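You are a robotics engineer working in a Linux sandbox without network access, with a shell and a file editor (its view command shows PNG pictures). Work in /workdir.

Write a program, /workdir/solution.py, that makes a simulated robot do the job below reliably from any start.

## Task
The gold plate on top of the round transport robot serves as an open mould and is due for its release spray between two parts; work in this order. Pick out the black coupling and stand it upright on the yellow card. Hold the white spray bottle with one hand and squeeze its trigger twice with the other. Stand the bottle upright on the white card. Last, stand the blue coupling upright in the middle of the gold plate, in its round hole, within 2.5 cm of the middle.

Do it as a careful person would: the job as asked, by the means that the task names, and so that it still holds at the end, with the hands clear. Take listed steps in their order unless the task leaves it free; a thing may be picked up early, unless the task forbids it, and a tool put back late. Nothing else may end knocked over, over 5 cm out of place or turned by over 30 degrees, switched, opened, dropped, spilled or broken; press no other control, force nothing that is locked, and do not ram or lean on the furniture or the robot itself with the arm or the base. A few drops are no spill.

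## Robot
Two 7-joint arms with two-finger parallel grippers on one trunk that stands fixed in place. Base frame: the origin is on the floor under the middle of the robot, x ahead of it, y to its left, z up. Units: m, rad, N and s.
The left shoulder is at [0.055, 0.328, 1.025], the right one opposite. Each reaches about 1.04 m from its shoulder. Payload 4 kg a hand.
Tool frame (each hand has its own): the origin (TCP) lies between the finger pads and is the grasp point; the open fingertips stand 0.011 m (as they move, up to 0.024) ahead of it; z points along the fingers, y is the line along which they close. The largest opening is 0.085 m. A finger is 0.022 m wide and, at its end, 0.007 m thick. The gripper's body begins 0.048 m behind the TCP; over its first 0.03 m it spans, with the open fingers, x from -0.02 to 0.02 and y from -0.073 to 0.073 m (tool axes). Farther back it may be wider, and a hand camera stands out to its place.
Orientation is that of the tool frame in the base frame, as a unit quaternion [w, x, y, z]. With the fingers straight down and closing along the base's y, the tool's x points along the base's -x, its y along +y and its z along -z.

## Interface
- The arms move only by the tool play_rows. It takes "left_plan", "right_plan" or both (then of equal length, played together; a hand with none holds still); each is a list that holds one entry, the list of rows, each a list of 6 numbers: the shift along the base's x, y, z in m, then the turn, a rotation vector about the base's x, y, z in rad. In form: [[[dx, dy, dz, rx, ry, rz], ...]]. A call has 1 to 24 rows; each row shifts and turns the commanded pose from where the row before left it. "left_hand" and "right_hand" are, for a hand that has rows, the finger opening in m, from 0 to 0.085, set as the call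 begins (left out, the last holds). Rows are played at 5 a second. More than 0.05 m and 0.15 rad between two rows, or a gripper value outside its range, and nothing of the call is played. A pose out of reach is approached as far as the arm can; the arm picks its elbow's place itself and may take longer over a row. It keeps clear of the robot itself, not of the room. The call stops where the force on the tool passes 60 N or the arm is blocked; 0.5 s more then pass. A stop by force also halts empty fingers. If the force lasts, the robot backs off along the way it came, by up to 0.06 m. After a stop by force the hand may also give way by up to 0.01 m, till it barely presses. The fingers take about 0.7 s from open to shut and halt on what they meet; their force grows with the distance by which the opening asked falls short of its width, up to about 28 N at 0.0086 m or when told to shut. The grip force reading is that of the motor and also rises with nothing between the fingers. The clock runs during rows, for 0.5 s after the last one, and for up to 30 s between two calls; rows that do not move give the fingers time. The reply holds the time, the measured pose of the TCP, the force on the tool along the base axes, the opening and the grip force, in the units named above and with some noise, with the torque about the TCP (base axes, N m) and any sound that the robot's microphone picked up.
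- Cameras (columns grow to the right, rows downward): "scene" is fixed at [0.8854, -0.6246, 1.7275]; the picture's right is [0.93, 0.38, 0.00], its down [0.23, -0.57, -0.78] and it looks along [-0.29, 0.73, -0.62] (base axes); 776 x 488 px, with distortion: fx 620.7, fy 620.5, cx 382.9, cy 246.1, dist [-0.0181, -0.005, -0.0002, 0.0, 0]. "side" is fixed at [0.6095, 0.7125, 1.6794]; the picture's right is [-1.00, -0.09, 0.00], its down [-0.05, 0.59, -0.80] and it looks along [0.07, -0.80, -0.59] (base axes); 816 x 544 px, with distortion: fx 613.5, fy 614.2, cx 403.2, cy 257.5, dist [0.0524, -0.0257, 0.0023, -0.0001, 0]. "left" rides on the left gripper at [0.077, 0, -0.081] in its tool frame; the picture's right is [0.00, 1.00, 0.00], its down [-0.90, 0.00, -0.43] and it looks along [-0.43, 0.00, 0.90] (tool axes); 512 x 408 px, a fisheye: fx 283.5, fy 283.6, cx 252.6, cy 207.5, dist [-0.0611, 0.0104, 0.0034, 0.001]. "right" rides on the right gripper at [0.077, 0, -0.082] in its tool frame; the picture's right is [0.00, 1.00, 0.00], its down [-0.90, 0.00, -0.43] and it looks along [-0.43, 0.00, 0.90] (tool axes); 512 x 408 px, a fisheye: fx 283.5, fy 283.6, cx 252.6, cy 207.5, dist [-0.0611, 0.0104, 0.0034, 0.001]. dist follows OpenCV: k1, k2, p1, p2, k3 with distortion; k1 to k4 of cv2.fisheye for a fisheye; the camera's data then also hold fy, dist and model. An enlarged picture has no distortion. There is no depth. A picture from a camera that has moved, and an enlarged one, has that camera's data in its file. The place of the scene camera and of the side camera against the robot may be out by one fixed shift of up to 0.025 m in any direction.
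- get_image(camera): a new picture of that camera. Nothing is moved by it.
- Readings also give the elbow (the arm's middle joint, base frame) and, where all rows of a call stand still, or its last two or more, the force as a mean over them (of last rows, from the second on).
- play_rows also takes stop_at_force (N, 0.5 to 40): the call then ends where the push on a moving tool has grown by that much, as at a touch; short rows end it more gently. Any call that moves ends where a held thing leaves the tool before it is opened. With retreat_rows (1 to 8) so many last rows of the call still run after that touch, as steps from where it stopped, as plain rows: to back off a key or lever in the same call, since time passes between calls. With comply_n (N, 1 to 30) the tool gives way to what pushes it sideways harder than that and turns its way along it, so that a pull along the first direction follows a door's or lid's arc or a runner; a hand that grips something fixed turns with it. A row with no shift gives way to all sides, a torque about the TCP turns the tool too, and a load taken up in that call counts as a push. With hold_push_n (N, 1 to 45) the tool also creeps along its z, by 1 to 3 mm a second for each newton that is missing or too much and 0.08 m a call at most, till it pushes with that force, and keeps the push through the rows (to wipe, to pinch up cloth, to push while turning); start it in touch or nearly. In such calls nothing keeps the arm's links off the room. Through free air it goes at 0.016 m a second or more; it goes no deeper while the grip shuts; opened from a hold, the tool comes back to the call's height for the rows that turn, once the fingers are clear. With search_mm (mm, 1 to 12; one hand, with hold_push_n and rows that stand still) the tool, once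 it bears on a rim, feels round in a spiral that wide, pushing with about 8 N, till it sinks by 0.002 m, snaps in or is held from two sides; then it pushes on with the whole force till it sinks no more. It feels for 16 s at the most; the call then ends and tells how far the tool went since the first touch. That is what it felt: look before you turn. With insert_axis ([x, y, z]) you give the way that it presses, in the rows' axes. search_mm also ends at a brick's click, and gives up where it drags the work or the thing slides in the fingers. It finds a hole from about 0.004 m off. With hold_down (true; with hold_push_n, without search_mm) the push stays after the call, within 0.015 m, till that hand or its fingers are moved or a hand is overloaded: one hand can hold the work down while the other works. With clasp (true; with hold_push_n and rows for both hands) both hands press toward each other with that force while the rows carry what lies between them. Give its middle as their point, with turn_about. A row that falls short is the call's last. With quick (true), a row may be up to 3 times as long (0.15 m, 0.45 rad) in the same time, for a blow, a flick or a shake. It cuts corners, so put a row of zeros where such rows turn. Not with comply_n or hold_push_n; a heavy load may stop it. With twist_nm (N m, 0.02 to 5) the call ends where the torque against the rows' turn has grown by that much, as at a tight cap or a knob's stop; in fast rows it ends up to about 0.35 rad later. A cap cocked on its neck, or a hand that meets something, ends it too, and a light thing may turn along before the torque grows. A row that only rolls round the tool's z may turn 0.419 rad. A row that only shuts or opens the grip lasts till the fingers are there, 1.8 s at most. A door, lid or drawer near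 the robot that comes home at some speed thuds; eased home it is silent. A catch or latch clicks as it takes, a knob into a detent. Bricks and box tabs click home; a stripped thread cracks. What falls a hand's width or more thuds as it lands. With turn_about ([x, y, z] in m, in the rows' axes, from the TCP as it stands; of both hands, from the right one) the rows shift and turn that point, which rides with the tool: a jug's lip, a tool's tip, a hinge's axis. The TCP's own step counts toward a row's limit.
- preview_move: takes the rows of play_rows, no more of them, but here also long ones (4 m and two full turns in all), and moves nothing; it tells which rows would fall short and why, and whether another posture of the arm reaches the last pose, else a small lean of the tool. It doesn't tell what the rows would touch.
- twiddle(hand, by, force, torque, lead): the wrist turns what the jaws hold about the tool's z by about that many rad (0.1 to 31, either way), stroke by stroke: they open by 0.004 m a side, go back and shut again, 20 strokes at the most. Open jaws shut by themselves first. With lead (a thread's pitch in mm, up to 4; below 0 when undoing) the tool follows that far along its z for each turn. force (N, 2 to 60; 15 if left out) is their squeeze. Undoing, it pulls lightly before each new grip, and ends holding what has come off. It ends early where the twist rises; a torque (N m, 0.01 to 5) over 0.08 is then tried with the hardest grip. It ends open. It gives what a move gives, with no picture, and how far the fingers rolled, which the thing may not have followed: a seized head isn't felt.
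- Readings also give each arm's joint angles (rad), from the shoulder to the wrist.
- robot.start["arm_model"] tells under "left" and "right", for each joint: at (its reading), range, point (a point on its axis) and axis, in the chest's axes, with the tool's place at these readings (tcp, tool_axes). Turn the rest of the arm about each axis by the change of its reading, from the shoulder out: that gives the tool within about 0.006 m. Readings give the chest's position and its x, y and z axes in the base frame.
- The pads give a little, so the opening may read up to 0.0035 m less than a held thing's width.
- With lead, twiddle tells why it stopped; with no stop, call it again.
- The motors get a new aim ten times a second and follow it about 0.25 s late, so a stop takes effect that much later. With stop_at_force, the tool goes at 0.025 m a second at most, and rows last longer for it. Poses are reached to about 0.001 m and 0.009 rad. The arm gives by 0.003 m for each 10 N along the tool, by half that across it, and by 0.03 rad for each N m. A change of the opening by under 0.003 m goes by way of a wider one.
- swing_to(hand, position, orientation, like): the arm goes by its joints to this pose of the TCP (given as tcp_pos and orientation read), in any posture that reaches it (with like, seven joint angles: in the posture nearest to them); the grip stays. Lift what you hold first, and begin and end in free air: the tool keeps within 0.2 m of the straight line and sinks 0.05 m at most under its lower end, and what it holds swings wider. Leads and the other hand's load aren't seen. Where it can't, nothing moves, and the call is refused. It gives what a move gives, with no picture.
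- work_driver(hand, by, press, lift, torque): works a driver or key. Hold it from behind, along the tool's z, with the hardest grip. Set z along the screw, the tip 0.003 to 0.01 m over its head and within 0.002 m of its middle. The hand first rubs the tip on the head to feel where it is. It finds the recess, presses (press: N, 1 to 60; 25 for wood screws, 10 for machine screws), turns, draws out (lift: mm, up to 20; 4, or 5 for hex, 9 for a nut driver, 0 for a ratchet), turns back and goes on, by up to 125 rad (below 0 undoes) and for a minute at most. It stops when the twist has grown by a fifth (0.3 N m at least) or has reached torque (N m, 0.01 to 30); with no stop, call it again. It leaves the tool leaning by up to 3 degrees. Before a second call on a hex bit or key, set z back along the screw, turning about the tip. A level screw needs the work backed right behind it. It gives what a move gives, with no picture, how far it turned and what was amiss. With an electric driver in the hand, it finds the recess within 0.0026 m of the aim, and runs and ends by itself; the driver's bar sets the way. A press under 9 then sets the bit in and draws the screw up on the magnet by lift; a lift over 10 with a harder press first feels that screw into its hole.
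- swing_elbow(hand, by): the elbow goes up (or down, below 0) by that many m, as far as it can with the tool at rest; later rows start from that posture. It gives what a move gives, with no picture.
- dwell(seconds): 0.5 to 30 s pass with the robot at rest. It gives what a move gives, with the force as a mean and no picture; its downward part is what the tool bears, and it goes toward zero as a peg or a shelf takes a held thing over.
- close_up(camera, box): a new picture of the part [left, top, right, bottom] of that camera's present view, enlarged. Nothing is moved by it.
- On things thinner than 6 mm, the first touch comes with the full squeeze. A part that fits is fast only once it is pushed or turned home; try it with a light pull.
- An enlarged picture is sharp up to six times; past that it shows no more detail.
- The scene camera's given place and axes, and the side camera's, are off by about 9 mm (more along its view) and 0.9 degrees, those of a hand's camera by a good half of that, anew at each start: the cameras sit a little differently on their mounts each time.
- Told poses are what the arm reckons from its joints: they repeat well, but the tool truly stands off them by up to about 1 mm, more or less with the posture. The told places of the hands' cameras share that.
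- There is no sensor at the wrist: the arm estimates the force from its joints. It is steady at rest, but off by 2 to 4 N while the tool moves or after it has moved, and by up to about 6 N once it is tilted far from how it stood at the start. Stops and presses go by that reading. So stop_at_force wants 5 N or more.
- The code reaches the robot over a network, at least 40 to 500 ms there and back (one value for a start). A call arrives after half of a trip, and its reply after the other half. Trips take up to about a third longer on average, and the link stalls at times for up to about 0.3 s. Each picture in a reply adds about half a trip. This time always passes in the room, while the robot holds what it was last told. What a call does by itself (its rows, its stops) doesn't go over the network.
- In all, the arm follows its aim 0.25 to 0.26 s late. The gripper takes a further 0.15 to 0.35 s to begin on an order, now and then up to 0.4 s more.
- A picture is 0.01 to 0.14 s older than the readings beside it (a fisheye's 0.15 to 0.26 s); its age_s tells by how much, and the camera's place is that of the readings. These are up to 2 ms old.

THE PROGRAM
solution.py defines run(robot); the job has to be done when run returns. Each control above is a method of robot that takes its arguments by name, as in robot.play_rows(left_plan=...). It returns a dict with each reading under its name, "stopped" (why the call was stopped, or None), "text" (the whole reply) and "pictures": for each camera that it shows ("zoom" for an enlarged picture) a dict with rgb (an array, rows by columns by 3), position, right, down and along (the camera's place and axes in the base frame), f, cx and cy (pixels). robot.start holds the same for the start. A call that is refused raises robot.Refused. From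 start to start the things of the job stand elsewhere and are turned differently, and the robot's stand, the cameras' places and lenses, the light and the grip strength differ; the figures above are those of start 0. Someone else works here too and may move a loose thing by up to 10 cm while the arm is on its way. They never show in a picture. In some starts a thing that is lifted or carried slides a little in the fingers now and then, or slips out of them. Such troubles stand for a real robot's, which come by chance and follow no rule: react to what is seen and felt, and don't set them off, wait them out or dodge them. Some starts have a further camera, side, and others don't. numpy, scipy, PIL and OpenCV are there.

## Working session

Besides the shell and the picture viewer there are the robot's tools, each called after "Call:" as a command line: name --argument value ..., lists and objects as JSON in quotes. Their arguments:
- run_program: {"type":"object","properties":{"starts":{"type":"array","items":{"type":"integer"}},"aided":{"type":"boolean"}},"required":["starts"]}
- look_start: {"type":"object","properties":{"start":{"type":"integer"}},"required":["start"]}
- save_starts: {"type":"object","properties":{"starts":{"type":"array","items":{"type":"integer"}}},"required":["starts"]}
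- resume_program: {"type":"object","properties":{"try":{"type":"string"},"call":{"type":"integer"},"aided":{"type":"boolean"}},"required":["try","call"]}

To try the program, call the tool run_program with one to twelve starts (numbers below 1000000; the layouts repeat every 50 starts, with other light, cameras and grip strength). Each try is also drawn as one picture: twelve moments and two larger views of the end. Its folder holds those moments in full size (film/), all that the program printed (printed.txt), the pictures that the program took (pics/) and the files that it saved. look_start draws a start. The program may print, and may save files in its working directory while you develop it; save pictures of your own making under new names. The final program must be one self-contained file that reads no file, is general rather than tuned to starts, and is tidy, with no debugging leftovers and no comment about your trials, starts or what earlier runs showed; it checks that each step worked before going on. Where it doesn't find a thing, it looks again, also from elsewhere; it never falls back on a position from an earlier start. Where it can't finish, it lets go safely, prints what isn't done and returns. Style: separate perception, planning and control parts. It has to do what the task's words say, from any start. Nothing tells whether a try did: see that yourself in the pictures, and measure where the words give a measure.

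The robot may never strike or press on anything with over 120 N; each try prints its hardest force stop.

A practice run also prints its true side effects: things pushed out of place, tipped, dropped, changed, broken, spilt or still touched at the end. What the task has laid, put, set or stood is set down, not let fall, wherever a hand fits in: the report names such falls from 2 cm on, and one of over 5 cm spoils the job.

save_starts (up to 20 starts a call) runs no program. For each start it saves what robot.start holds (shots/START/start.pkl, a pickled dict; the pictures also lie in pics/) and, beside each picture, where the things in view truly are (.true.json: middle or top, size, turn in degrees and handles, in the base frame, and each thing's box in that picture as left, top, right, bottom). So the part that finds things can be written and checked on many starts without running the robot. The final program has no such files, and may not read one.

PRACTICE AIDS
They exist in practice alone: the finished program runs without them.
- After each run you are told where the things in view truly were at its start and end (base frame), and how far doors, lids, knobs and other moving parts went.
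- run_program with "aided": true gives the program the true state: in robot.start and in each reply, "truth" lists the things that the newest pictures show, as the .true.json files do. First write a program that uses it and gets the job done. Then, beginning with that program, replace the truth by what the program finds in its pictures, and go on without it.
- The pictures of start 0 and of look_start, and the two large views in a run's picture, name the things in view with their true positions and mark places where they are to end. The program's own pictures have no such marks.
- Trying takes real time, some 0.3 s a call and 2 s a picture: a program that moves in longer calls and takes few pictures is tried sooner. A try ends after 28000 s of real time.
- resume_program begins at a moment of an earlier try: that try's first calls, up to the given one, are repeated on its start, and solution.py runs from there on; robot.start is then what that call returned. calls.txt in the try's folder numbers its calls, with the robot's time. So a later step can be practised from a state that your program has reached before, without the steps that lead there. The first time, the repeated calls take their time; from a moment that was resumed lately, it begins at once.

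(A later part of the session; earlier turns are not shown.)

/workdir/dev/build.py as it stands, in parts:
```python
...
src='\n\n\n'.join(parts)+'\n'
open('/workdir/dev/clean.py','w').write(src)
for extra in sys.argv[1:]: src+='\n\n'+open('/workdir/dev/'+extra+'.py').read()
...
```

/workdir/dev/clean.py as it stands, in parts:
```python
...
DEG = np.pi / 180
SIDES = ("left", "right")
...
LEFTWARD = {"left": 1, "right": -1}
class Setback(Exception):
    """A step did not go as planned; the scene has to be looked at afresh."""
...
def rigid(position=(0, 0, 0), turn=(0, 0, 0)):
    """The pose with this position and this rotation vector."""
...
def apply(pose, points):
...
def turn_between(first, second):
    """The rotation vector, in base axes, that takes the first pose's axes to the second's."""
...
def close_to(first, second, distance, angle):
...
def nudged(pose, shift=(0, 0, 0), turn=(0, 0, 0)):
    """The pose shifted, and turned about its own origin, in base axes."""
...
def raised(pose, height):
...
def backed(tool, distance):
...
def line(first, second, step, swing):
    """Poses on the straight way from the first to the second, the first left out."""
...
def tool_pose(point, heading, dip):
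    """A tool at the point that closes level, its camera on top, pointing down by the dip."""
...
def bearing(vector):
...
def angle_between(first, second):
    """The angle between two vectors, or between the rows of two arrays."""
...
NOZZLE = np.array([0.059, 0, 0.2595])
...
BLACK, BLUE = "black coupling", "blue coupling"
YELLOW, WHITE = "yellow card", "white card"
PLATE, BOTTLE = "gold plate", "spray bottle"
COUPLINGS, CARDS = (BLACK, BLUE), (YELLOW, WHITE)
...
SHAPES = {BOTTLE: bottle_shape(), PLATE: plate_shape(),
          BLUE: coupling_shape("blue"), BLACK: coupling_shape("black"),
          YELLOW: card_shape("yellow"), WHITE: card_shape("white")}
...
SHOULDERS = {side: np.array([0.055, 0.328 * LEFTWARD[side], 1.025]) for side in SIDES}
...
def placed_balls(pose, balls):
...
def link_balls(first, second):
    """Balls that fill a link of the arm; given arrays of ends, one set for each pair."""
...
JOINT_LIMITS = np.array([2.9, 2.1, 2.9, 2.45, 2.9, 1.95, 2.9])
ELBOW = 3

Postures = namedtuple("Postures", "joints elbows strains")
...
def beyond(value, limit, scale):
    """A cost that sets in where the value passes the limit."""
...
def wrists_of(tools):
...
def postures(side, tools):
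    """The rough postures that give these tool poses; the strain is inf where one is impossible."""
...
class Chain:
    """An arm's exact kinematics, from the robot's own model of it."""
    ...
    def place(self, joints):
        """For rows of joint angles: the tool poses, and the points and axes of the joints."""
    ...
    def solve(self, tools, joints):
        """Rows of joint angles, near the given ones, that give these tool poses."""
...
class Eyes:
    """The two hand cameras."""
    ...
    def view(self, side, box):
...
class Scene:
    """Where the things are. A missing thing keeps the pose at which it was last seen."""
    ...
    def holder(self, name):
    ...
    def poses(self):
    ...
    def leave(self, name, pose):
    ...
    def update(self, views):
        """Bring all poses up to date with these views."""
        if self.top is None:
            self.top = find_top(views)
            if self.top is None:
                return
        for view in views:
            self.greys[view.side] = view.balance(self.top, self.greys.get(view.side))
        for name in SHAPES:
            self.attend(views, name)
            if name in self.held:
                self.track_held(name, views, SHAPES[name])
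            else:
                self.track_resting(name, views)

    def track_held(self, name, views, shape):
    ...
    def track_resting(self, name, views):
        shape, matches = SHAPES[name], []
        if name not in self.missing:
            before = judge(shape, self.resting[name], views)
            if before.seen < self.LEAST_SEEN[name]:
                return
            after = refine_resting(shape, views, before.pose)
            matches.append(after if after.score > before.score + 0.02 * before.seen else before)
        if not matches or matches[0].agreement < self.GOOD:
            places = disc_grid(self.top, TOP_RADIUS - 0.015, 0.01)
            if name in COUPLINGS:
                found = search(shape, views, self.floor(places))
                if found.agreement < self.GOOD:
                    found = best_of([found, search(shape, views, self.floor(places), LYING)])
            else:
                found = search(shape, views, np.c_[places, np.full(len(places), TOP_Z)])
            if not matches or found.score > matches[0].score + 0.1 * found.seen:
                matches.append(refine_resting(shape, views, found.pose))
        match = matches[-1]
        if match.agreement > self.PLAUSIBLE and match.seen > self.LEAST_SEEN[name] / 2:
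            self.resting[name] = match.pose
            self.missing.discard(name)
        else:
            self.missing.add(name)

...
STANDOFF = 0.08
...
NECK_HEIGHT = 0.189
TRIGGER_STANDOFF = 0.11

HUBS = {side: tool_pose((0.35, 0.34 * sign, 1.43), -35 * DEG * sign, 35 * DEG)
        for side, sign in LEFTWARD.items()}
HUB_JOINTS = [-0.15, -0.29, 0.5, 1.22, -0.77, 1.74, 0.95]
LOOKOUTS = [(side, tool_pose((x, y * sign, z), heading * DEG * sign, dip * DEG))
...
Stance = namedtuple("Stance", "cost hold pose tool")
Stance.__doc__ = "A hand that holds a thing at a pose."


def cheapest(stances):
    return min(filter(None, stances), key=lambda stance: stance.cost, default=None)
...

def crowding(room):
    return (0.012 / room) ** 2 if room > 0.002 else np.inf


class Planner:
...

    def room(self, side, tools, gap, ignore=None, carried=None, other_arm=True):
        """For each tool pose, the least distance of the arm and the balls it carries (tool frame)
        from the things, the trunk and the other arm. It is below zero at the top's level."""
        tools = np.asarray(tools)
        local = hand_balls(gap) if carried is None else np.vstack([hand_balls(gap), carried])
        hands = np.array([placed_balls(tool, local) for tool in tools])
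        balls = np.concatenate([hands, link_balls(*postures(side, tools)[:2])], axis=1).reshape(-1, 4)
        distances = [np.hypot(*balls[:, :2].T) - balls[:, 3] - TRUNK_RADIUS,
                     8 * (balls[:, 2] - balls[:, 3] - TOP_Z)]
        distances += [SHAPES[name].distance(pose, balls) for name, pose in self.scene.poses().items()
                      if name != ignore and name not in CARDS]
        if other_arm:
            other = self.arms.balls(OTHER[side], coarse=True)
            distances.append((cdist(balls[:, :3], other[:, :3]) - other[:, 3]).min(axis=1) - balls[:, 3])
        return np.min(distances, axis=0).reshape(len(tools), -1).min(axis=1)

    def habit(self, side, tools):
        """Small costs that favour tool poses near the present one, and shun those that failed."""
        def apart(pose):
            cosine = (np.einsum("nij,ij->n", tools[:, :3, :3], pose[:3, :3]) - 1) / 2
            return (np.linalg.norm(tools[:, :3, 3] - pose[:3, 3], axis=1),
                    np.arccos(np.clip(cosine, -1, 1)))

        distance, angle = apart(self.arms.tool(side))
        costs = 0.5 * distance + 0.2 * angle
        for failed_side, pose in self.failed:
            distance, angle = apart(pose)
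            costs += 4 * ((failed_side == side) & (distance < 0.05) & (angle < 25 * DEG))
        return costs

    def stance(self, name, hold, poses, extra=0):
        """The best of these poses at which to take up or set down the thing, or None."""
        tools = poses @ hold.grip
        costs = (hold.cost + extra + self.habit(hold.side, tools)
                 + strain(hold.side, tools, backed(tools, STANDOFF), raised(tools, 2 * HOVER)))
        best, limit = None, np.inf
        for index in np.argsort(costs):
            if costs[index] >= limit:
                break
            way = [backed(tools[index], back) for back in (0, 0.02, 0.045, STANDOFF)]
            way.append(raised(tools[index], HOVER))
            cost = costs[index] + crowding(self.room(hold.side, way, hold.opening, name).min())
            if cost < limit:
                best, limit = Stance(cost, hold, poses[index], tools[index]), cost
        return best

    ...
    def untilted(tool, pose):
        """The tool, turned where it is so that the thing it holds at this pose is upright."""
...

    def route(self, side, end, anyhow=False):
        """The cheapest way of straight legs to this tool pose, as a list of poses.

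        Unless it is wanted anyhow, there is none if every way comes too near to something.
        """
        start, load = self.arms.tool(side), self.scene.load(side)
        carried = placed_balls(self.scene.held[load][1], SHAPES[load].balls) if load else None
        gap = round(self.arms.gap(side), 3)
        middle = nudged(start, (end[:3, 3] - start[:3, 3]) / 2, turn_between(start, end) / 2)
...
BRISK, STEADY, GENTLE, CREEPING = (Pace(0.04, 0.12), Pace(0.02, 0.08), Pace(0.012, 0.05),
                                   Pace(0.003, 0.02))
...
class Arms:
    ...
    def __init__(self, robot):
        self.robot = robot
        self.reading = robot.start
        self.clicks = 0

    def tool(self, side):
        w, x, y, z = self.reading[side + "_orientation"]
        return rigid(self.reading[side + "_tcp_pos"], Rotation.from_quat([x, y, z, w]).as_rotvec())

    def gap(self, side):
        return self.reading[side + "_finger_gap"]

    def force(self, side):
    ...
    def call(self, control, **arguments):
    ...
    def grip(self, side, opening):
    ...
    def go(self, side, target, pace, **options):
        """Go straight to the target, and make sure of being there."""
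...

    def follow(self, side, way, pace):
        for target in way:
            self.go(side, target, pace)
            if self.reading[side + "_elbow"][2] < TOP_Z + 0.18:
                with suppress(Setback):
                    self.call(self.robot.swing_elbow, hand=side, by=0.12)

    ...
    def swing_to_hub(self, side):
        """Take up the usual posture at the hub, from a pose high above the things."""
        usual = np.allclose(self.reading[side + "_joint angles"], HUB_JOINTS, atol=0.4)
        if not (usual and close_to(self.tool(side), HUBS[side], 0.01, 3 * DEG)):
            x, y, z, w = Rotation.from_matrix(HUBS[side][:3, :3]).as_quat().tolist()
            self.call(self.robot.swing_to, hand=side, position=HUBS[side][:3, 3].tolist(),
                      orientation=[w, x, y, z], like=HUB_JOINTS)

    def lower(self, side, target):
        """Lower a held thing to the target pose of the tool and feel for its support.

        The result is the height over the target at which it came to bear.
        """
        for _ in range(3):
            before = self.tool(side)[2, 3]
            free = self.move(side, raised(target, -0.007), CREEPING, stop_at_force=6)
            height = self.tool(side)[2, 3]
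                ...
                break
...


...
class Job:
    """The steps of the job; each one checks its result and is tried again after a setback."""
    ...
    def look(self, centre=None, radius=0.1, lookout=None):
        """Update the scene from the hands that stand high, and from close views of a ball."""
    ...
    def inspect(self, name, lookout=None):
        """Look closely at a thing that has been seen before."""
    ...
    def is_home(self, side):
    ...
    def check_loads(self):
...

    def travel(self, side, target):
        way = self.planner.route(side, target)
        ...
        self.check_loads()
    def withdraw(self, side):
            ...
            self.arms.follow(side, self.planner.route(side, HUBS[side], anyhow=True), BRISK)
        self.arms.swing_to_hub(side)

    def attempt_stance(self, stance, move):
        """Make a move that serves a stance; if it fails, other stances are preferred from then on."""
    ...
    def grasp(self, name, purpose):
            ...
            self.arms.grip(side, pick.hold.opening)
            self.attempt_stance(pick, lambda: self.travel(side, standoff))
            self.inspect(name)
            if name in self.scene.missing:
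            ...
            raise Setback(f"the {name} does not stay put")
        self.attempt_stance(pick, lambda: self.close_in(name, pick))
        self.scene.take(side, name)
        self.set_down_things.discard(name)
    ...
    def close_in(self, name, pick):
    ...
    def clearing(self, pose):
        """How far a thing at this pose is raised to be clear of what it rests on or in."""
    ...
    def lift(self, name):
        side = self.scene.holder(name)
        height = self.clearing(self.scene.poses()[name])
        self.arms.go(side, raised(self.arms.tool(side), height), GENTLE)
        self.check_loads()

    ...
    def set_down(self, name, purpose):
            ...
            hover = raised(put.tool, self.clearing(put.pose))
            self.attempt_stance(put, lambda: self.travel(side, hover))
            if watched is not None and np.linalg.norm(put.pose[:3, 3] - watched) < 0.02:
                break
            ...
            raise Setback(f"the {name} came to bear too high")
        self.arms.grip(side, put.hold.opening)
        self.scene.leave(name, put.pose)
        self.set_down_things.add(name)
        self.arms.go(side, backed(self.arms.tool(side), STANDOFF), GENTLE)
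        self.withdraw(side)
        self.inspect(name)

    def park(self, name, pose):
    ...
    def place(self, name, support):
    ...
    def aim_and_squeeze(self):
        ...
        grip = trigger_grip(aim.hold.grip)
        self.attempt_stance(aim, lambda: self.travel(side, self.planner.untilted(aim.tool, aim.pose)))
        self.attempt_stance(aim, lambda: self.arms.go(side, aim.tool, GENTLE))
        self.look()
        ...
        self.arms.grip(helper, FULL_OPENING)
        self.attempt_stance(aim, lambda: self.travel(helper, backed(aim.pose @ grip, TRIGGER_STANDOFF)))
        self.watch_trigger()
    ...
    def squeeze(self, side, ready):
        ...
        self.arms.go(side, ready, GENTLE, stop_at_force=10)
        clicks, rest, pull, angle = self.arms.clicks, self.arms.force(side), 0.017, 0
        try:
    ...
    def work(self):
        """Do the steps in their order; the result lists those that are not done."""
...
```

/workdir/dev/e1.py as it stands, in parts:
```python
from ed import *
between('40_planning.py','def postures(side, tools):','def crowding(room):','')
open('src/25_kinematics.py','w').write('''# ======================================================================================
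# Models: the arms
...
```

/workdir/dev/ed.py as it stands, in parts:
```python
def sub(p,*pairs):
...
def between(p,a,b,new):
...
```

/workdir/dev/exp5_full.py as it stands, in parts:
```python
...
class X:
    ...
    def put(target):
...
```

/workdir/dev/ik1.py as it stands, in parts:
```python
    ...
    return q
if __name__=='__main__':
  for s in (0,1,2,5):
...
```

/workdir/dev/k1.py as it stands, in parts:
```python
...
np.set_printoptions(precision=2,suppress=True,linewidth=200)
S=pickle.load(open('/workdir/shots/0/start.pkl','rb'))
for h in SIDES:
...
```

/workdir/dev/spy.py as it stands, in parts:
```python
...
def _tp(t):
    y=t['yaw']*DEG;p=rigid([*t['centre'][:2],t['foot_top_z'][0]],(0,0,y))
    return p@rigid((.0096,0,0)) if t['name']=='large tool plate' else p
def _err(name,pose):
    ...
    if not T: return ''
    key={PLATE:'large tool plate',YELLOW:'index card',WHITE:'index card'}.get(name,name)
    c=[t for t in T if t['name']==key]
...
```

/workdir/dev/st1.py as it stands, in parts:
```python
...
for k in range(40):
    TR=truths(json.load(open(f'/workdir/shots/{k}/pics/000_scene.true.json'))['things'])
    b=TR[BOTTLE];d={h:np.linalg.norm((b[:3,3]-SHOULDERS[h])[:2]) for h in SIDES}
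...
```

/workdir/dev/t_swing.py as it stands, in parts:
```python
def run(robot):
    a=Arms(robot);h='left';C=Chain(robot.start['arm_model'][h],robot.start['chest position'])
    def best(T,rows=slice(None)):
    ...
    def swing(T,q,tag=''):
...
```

```bash
cd /workdir && cat > dev/e2.py <<'EOF'
from ed import *
P='40_planning.py'
sub(P,('''TRIGGER_STANDOFF = 0.11
''','''TRIGGER_STANDOFF = 0.11
BOTTLE_REACH = 0.83
BLOCKED = 1000
'''),
('''Stance.__doc__ = "A hand that holds a thing at a pose."
''','''Stance.__doc__ = "A hand that holds a thing at a pose."
Stop = namedtuple("Stop", "tool joints strain")
Stop.__doc__ = "A posture on an arm's way."
'''),
('''def crowding(room):''','''def overreach(side, tools):
    """By how much these tool poses are too far out for the shoulder to bear the bottle."""
    return np.maximum(np.linalg.norm(tools[..., :2, 3] - SHOULDERS[side][:2], axis=-1)
                      - BOTTLE_REACH, 0)


def crowding(room):'''),
('''    def room(self, side, tools, gap, ignore=None, carried=None, other_arm=True):''',
'''    def room(self, side, tools, gap, ignore=None, carried=None, other_arm=True, elbows=None):'''),
('''        tools = np.asarray(tools)
''','''        tools = np.asarray(tools)
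        if elbows is None:
            options = postures(side, tools)
            elbows = options.elbows[options.strains.argmin(axis=0), np.arange(len(tools))]
'''),
('''link_balls(*postures(side, tools)[:2])], axis=1)''','''link_balls(elbows, wrists_of(tools))], axis=1)'''),
('''    def habit(self, side, tools):''','''    def room_as_is(self, side, tools, elbows=None):
        """The room at these tool poses for the hand with its present opening and load."""
        load = self.scene.load(side)
        carried = placed_balls(self.scene.held[load][1], SHAPES[load].balls) if load else None
        return self.room(side, tools, round(self.arms.gap(side), 3), load, carried, elbows=elbows)

    def habit(self, side, tools):'''),
('''        costs = (hold.cost + extra + self.habit(hold.side, tools)
''','''        costs = (hold.cost + extra + self.habit(hold.side, tools)
                 + 60 * (name == BOTTLE) * overreach(hold.side, tools)
'''))
between(P,'    def route(self, side, end, anyhow=False):',None,'''    def lifting(self, name, height):
        """The tool pose to which to lift the held thing; a far bottle is drawn nearer as it rises."""
        side = self.scene.holder(name)
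        tool = raised(self.arms.tool(side), height)
        excess = overreach(side, tool)
        if name != BOTTLE or excess == 0:
            return tool
        inward = bearing(SHOULDERS[side] - tool[:3, 3])
        ends = [nudged(tool, apply(rigid(turn=(0, 0, inward + aside)), (excess / np.cos(aside), 0, 0)))
                for aside in np.array([0, -15, 15, -30, 30, -45, 45]) * DEG]
        return max(ends, key=lambda end: self.room_as_is(
            side, line(raised(tool, 0.005 - height), end, 0.01, 1)).clip(max=0.025).sum())

    def stops(self, side, tools, rough_joints, strains):
        """The exact postures, near the rough ones, for those of the tool poses that have one."""
        chain = self.arms.chains[side]
        joints = chain.solve(tools, rough_joints)
        exact = np.abs(chain.place(joints)[0] - tools).max(axis=(1, 2)) < 0.003
        sound = exact & (np.abs(joints) < JOINT_LIMITS + 0.07).all(axis=1) & np.isfinite(strains)
        return [Stop(*stop) for stop in zip(tools[sound], joints[sound], strains[sound])]

    def arrivals(self, side, end, onward, wrist_up):
        """The best postures at the end of a way, from which the tool goes on to the onward poses."""
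        options = postures(side, np.array([end, *onward]))
        strains = options.strains.max(axis=1)
        strains[wrist_up & (options.joints[:, 0, WRIST_BEND] > 0)] = np.inf
        best = np.argsort(strains)[:4]
        return self.stops(side, np.array([end] * len(best)), options.joints[best, 0], strains[best])

    def stopovers(self, side, end):
        """Postures through which the way from the present one to this tool pose may lead."""
        start = self.arms.tool(side)
        shift, turn = (end - start)[:3, 3], turn_between(start, end)
        across = rigid(turn=(0, 0, bearing(shift)))[:3, 1]
        leaving, nearing = ([backed(pose, 0.1), *(raised(pose, rise) for rise in (0.035, 0.07, 0.14, 0.28))]
                            for pose in (start, end))
        midway = [nudged(start, share * shift + aside * across + (0, 0, rise), share * turn)
                  for (share, aside), rise in product(
                      ((0.25, 0), (0.75, 0), (0.5, 0), (0.5, -0.1), (0.5, 0.1), (0.5, -0.2), (0.5, 0.2)),
                      (0, 0.07, 0.2))]
        tools = np.array([HUBS[side], WRIST_TURNS[side], *leaving, *nearing, *midway])
        options, index = postures(side, tools), np.arange(len(tools))
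        stops = self.stops(side, np.array(leaving), np.array([self.arms.joints(side)] * len(leaving)),
                           np.ones(len(leaving)))
        for joints, strains in zip(np.split(options.joints, 2), np.split(options.strains, 2)):
            stops += self.stops(side, tools, joints[strains.argmin(axis=0), index], strains.min(axis=0))
        return stops

    def leg_cost(self, side, first, second, least_room):
        """What it costs, beyond the way itself, to swing from one posture to another."""
        count = 3 + int(np.abs(second.joints - first.joints).max() / 0.04)
        tools, points, _ = self.arms.chains[side].place(np.linspace(first.joints, second.joints, count))
        path = tools[:, :3, 3]
        astray = cdist(path, np.linspace(path[0], path[-1])).min(axis=1).max()
        if astray > 0.17 or path[:, 2].min() < path[[0, -1], 2].min() - 0.04:
            return 5 * BLOCKED
        room = self.room_as_is(side, tools[1:], points[1:, ELBOW])
        cost = np.sum(beyond(-room, -0.03, 0.03)) / 2 + BLOCKED * np.sum(room < least_room)
        if self.scene.load(side) == BOTTLE:
            tilt = angle_between(tools[:, 2, :3], self.arms.tool(side)[2, :3]).max()
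            cost += beyond(tilt, 2 * DEG, 8 * DEG) + 60 * overreach(side, tools[1:]).mean()
        return cost

    def route(self, side, end, onward=(), wrist_up=False, anyhow=False):
        """The cheapest way to this tool pose, as a list of stops to swing through.

        Unless it is wanted anyhow, there is none if every way comes too near to something.
        """
        arrivals = self.arrivals(side, end, onward, wrist_up)
        if not arrivals:
            raise Setback(f"the {side} arm has no posture for that")
        stops = [Stop(self.arms.tool(side), self.arms.joints(side), 0), *arrivals,
                 *self.stopovers(side, end)]
        goals = np.arange(len(arrivals)) + 1
        tolls = 0.1 + 0.03 * np.array([stop.strain for stop in stops])
        tolls[goals] += [stop.strain for stop in arrivals]
        costs = tolls + 0.25 * cdist(*[[stop.joints for stop in stops]] * 2)
        least_room = min(0.002, self.room_as_is(side, [stops[0].tool])[0] - 0.002)
        checked = set()
        while True:
            totals, earlier = dijkstra(costs, indices=0, return_predecessors=True)
            way = [goals[totals[goals].argmin()]]
            if totals[way[0]] > BLOCKED and not anyhow:
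                raise Setback(f"no clear way for the {side} arm")
            while way[0] != 0:
                way.insert(0, earlier[way[0]])
            unchecked = set(zip(way, way[1:])) - checked
            if not unchecked:
                return [stops[index] for index in way[1:]]
            for first, second in unchecked:
                costs[first, second] += self.leg_cost(side, stops[first], stops[second], least_room)
            checked |= unchecked
''')
sub(P,('''HUB_JOINTS =''','''WRIST_TURNS = {side: tool_pose((0.6, 0.34 * sign, 1.42), 0, 0) for side, sign in LEFTWARD.items()}
HUB_JOINTS ='''))
sub('25_kinematics.py',('ELBOW = 3\n','ELBOW, WRIST_BEND = 3, 5\n'))
C='50_control.py'
sub(C,('''        self.clicks = 0
''','''        self.chains = {side: Chain(robot.start["arm_model"][side], robot.start["chest position"])
                       for side in SIDES}
        self.clicks = 0
'''),
('''    def gap(self, side):''','''    def joints(self, side):
        return np.array(self.reading[side + "_joint angles"])

    def gap(self, side):'''))
between(C,'    def follow(self, side, way, pace):','    def lower(','''    def swing(self, side, target, joints):
        """Go by the joints to the target, in the posture nearest to these joint angles."""
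        x, y, z, w = Rotation.from_matrix(target[:3, :3]).as_quat().tolist()
        self.call(self.robot.swing_to, hand=side, position=target[:3, 3].tolist(),
                  orientation=[w, x, y, z], like=list(map(float, joints)))
        if self.reading["stopped"] or not close_to(self.tool(side), target, 0.008, 4 * DEG):
            raise Setback(f"the {side} arm did not arrive: {self.reading['stopped']}")

''')
J='60_job.py'
between(J,'    def travel(self, side, target):','    def attempt_stance','''    def travel(self, side, target, **wishes):
        for stop in self.planner.route(side, target, **wishes):
            self.arms.swing(side, stop.tool, stop.joints)
            self.check_loads()

    def withdraw(self, side):
        if not self.is_home(side):
            self.travel(side, HUBS[side], anyhow=True)

    def approach(self, name, stance, target):
        """Travel to a pose near the stance, and arrive in a posture that suits both.

        With the wrist bent up, a hand can turn the bottle either way and keep it upright.
        """
        self.attempt_stance(stance, lambda: self.travel(stance.hold.side, target, onward=[stance.tool],
                                                        wrist_up=name == BOTTLE))

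''')
sub(J,('''            self.attempt_stance(pick, lambda: self.travel(side, standoff))
''','''            self.approach(name, pick, standoff)
'''),
('''        self.attempt_stance(pick, lambda: self.close_in(name, pick))
''','''        self.approach(name, pick, standoff)
        self.attempt_stance(pick, lambda: self.close_in(name, pick))
'''),
('''        self.travel(side, standoff)
        try:''','''        try:'''),
('''        side = self.scene.holder(name)
        height = self.clearing(self.scene.poses()[name])
        self.arms.go(side, raised(self.arms.tool(side), height), GENTLE)
''','''        lifted = self.planner.lifting(name, self.clearing(self.scene.poses()[name]))
        self.arms.go(self.scene.holder(name), lifted, GENTLE)
'''),
('''            self.attempt_stance(put, lambda: self.travel(side, hover))
''','''            self.approach(name, put, hover)
'''),
('''        self.arms.grip(side, put.hold.opening)
        self.scene.leave(name, put.pose)
        self.set_down_things.add(name)
        self.arms.go(side, backed(self.arms.tool(side), STANDOFF), GENTLE)
        self.withdraw(side)
        self.inspect(name)
''','''        self.release(name, put)
        self.withdraw(side)
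        self.inspect(name)

    def release(self, name, put):
        """Let go and back off; on the bottle, first get well below the head, where nothing catches."""
        side = put.hold.side
        self.arms.grip(side, BOTTLE_RELEASE if name == BOTTLE else put.hold.opening)
        self.scene.leave(name, put.pose)
        self.set_down_things.add(name)
        clear = self.arms.tool(side)
        if name == BOTTLE:
            clear[2, 3] = put.pose[2, 3] + NECK_HEIGHT
            self.arms.go(side, clear, GENTLE)
        self.arms.go(side, backed(clear, STANDOFF), GENTLE)
'''),
('''            self.arms.swing_to_hub(side)
        self.look()''','''            self.arms.swing(side, HUBS[side], HUB_JOINTS)
        self.look()'''),
('''        self.attempt_stance(aim, lambda: self.travel(side, self.planner.untilted(aim.tool, aim.pose)))
''','''        self.approach(BOTTLE, aim, self.planner.untilted(aim.tool, aim.pose))
'''),
('''lambda: self.travel(helper, backed(aim.pose @ grip, TRIGGER_STANDOFF)))''',
'''lambda: self.travel(helper, backed(aim.pose @ grip, TRIGGER_STANDOFF),
                                                     onward=[aim.pose @ grip]))'''),
('self.arms.force(side), 0.017, 0','self.arms.force(side), 0.023, 0'))
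sub(P,('BOTTLE_REACH = 0.83\n','BOTTLE_RELEASE = 0.04\nBOTTLE_REACH = 0.83\n'))
S='35_scene.py'
sub(S,('''            if name in self.held:
                self.track_held(name, views, SHAPES[name])
            else:
                self.track_resting(name, views)
''','''            if name not in self.held:
                self.track_resting(name, views)
            elif any(view.side == self.holder(name) for view in views):
                self.track_held(name, views, SHAPES[name])
'''),
('''        match = matches[-1]
        if match''','''        match = matches[-1]
        if name in CARDS and name not in self.missing and match.agreement < self.GOOD:
            return  # a card in shadow looks like the top; it stays put unless it is seen elsewhere
        if match'''))
EOF
PYTHONPATH=dev python3 dev/e2.py && python3 dev/build.py && cat > dev/mock.py <<'EOF'
"""kinematic mock: tests the flow and the planner on true layouts"""
import sys,json,time,pickle,io,contextlib
exec(open('/workdir/dev/clean.py').read())
np.set_printoptions(precision=2,suppress=True,linewidth=200)
S0=pickle.load(open('/workdir/shots/0/start.pkl','rb'))
def truth_pose(t):
    y=t['yaw']*DEG;p=rigid([*t['centre'][:2],t['foot_top_z'][0]],(0,0,y))
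    if t['name']=='spray bottle': return p@rigid((.003,0,0),(0,0,np.pi))
    if t['name']=='large tool plate': return p@rigid((.0096,0,0))
    return p
def truths(T):
    g=lambda n,i=0:truth_pose([t for t in T if t['name']==n][i])
    return {BOTTLE:g('spray bottle'),PLATE:g('large tool plate'),BLUE:g(BLUE),BLACK:g(BLACK),YELLOW:g('index card'),WHITE:g('index card',1)}
class Mock:
    class Refused(Exception): pass
    def __init__(s):
        s.C={h:Chain(S0['arm_model'][h],S0['chest position']) for h in SIDES}
        s.T={h:HUBS[h].copy() for h in SIDES};s.q={h:s.C[h].solve(HUBS[h][None],np.array([HUB_JOINTS]))[0] for h in SIDES};s.g={h:.085 for h in SIDES}
        s.start=dict(s.rd(),arm_model=S0['arm_model']);s.start['chest position']=S0['chest position'];s.t=0;s.sig=9;s.lim=9;s.swings=0;s.tilt=0;s.room=1;s.low=9
    def rd(s):
        r=dict(stopped=None,text='')
        for h in SIDES:
            x,y,z,w=Rotation.from_matrix(s.T[h][:3,:3]).as_quat()
            r.update({h+'_tcp_pos':s.T[h][:3,3].copy(),h+'_orientation':[w,x,y,z],h+'_finger_gap':s.g[h],h+'_force':[0,0,0],h+'_elbow':s.C[h].place(s.q[h][None])[1][0,3],h+'_joint angles':s.q[h].copy()})
        return r
    def play_rows(s,**k):
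        for h in SIDES:
            for r in k.get(h+'_plan',[[]])[0]:
                s.T[h]=nudged(s.T[h],r[:3],r[3:]);s.t+=.2;s.q[h]=s.C[h].solve(s.T[h][None],s.q[h][None])[0]
                T,P,A=s.C[h].place(s.q[h][None]);sg=np.linalg.svd(np.c_[np.cross(A[0],T[0,:3,3]-P[0]),.3*A[0]])[1][-1]
                if sg<s.sig: s.sig,s.where=sg,(h,s.q[h].copy())
                s.lim=min(s.lim,(np.array([3.05,2.2,3.05,2.53,3.05,2.04,3.05])-np.abs(s.q[h])).min())
            if h+'_hand' in k: s.g[h]=k[h+'_hand'] or .03
        s.t+=.7;return s.rd()
    def dwell(s,**k): s.t+=1;return s.rd()
    def swing_to(s,hand,position,orientation,like):
        w,x,y,z=orientation;T=rigid(position,Rotation.from_quat([x,y,z,w]).as_rotvec());q=s.C[hand].solve(T[None],np.array([like]))[0]
        tools,P,_=s.C[hand].place(np.linspace(s.q[hand],q,40))
        if J.scene.load(hand)==BOTTLE: s.tilt=max(s.tilt,angle_between(tools[:,2,:3],tools[0,2,:3]).max())
        if J.scene.resting: s.room=min(s.room,J.planner.room_as_is(hand,tools,P[:,3]).min())
        s.low=min(s.low,P[:,3,2].min())
        if VERB: print('   swing',hand,T[:3,3],q,'dq%.1f'%np.abs(q-s.q[hand]).max(),J.scene.load(hand) or '')
        s.t+=.8+3*np.abs(q-s.q[hand]).max();s.swings+=1;s.T[hand]=T;s.q[hand]=q;return s.rd()
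VERB=False
Eyes.calibrate=lambda *a:None;Eyes.views=lambda *a:[];Scene.examine=lambda *a:None;Scene.trigger_angle=lambda s,v:20*DEG if next(flip) else 0;Scene.update=lambda *a:None
import itertools
def desc(st):
    z=st.tool[:3,2];return f"{st.hold.side[0]}{bearing(z)/DEG:.0f}/{-np.arcsin(z[2])/DEG:.0f}{'' if st.tool[2,0]>-.1 else 'u'}({st.cost:.1f})"
log=[]
_ci=Job.close_in
def ci(s,name,pick): log.append(name[:3]+':'+desc(pick));_ci(s,name,pick)
Job.close_in=ci
_as=Job.attempt_stance
def att(s,st,mv):
    s.last=st;_as(s,st,mv)
Job.attempt_stance=att
_lv=Scene.leave
def lv(s,name,pose): log.append('>'+desc(J.last));_lv(s,name,pose)
Scene.leave=lv
_aq=Job.aim_and_squeeze
def aq(s):
    _aq(s);st=s.last;t=s.scene.resting[PLATE][:3,3]+(0,0,.028)-apply(st.pose,NOZZLE);log.append(f'aim{desc(st)}')
Job.aim_and_squeeze=aq
def trial(k,change=None,brief=False):
    global J,flip
    flip=itertools.cycle([0,1,0,1,0]);log.clear()
    TR=truths(json.load(open(f'/workdir/shots/{k}/pics/000_scene.true.json'))['things'])
    if change: change(TR)
    R=Mock();J=Job(R);J.scene.resting=TR;J.scene.missing=set();J.scene.top=np.array(TOPS.get(k,(np.mean([p[0,3] for p in TR.values()])+.05,0.)));J.ATTEMPTS=2
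    t=time.time();u=J.work();print(k,f'{time.time()-t:.0f}s T{R.t:.0f} sw{R.swings} sig{R.sig:.3f} lim{R.lim:.2f} tilt{R.tilt/DEG:.0f} room{R.room*1e3:.0f} elb{R.low:.2f}','' if brief else ' '.join(log),u or '',R.where if R.sig<.04 else '',flush=True)
TOPS={}
if __name__=='__main__':
    VERB='v' in sys.argv
    for k in sys.argv[1:]:
        if k.isdigit(): trial(int(k),brief='b' in sys.argv)
EOF
cd dev; python3 mock.py 0 v
```

```text
1794 lines
   swing left [0.35 0.34 1.43] [-0.15 -0.29  0.5   1.22 -0.77  1.74  0.95] dq0.0 
   swing right [ 0.35 -0.34  1.43] [-0.15 -0.29  0.5   1.22 -0.77  1.74  0.95] dq0.0 
   swing right [0.72 0.05 1.14] [ 0.35  0.56 -0.    1.2  -0.76  0.63  0.98] dq1.1 
   swing right [0.72 0.05 1.14] [ 0.35  0.56 -0.    1.2  -0.76  0.63  0.98] dq0.0 
   swing right [0.55 0.14 1.19] [ 0.54  0.35 -0.    1.38 -0.8   0.73  1.05] dq0.4 black coupling
   swing right [0.48 0.15 1.12] [ 0.61  0.32 -0.    1.68 -1.1   0.59  1.43] dq0.4 black coupling
   swing right [0.48 0.15 1.12] [ 0.61  0.32 -0.    1.68 -1.1   0.59  1.43] dq0.0 black coupling
   swing right [ 0.35 -0.34  1.43] [ 0.2  -0.36  0.6   1.22 -0.59  1.63  0.82] dq1.0 
   swing left [0.53 0.02 1.53] [ 0.53  0.01 -0.01  0.96 -0.11  0.91  0.09] dq0.9 
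   swing left [0.89 0.05 1.23] [ 0.16  0.76 -0.    1.13  1.04 -0.58 -0.95] dq1.5 
   swing left [0.89 0.05 1.23] [ 0.16  0.76 -0.    1.13  1.04 -0.58 -0.95] dq0.0 
   swing left [ 0.84 -0.05  1.25] [ 0.56  0.69 -0.    1.18 -0.8  -0.43  0.75] dq1.4 spray bottle
   swing left [ 0.84 -0.05  1.25] [ 0.56  0.69 -0.    1.18 -0.8  -0.43  0.75] dq0.0 spray bottle
   swing left [0.35 0.34 1.43] [ 0.2  -0.36  0.6   1.22 -0.59  1.63  0.82] dq2.3 
   swing right [ 0.76 -0.05  1.23] [ 0.61  0.52 -0.    1.6  -0.94 -0.79  0.76] dq2.4 
   swing right [ 0.76 -0.05  1.23] [ 0.61  0.52 -0.    1.6  -0.94 -0.79  0.76] dq0.0 
   swing right [ 0.84 -0.06  1.29] [ 0.55  0.61  0.05  1.23 -1.16 -0.56  1.07] dq0.1 spray bottle
   swing right [ 0.72 -0.04  1.33] [ 0.41  0.28  0.01  1.63  0.1  -0.33 -0.1 ] dq1.3 spray bottle
   swing right [0.62 0.08 1.33] [ 0.45  0.24 -0.    1.67  0.93 -0.53 -0.86] dq0.8 spray bottle
   swing right [ 0.58 -0.12  1.33] [-0.07  0.08 -0.    1.86  1.31 -0.99 -1.12] dq0.5 spray bottle
   swing right [0.36 0.02 1.27] [ 0.13  0.22 -0.    1.92  1.6  -1.61 -1.  ] dq0.6 spray bottle
   swing left [0.35 0.14 1.27] [ 1.18 -0.27  1.41  2.19 -1.32  1.48  1.51] dq1.0 
   swing left [0.35 0.34 1.43] [ 0.2  -0.36  0.6   1.22 -0.59  1.63  0.82] dq1.0 
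   swing right [ 0.57 -0.18  1.26] [-0.33  0.42 -0.    1.65  1.6  -1.62 -1.06] dq0.5 spray bottle
   swing right [ 0.57 -0.18  1.26] [-0.33  0.42 -0.    1.65  1.6  -1.62 -1.06] dq0.0 spray bottle
   swing right [ 0.35 -0.34  1.43] [-0.31 -0.26  0.43  1.22  2.3  -1.78 -2.15] dq1.2 
   swing left [0.52 0.05 1.15] [ 0.57  0.07 -0.    1.67  0.08  0.7  -0.12] dq0.9 
   swing left [0.52 0.05 1.15] [ 0.57  0.07 -0.    1.67  0.08  0.7  -0.12] dq0.0 
   swing left [0.63 0.16 1.2 ] [ 0.32  0.2  -0.    1.37  0.06  0.88 -0.09] dq0.3 blue coupling
   swing left [0.76 0.1  1.14] [ 0.43  0.61  0.    0.92  0.33  0.98 -0.52] dq0.4 blue coupling
   swing left [0.76 0.1  1.14] [ 0.43  0.61  0.    0.92  0.33  0.98 -0.52] dq0.0 blue coupling
   swing left [0.35 0.34 1.43] [ 0.2  -0.36  0.6   1.22 -0.59  1.63  0.82] dq1.4 
0 12s T185 sw32 sig0.035 lim0.26 tilt6 room22 elb1.33 bla:r50/35(4.3) >r72/35(0.1) spr:l-37/-0(9.3) >l-15/0(2.7) spr:r-0/-0(0.2) aimr100/-0(1.6) >r74/-0(0.6) blu:l-28/50(1.2) >l0/50(8.1)  ('left', array([ 1.24, -0.17,  1.35,  2.2 , -1.47,  1.43,  1.55]))
```

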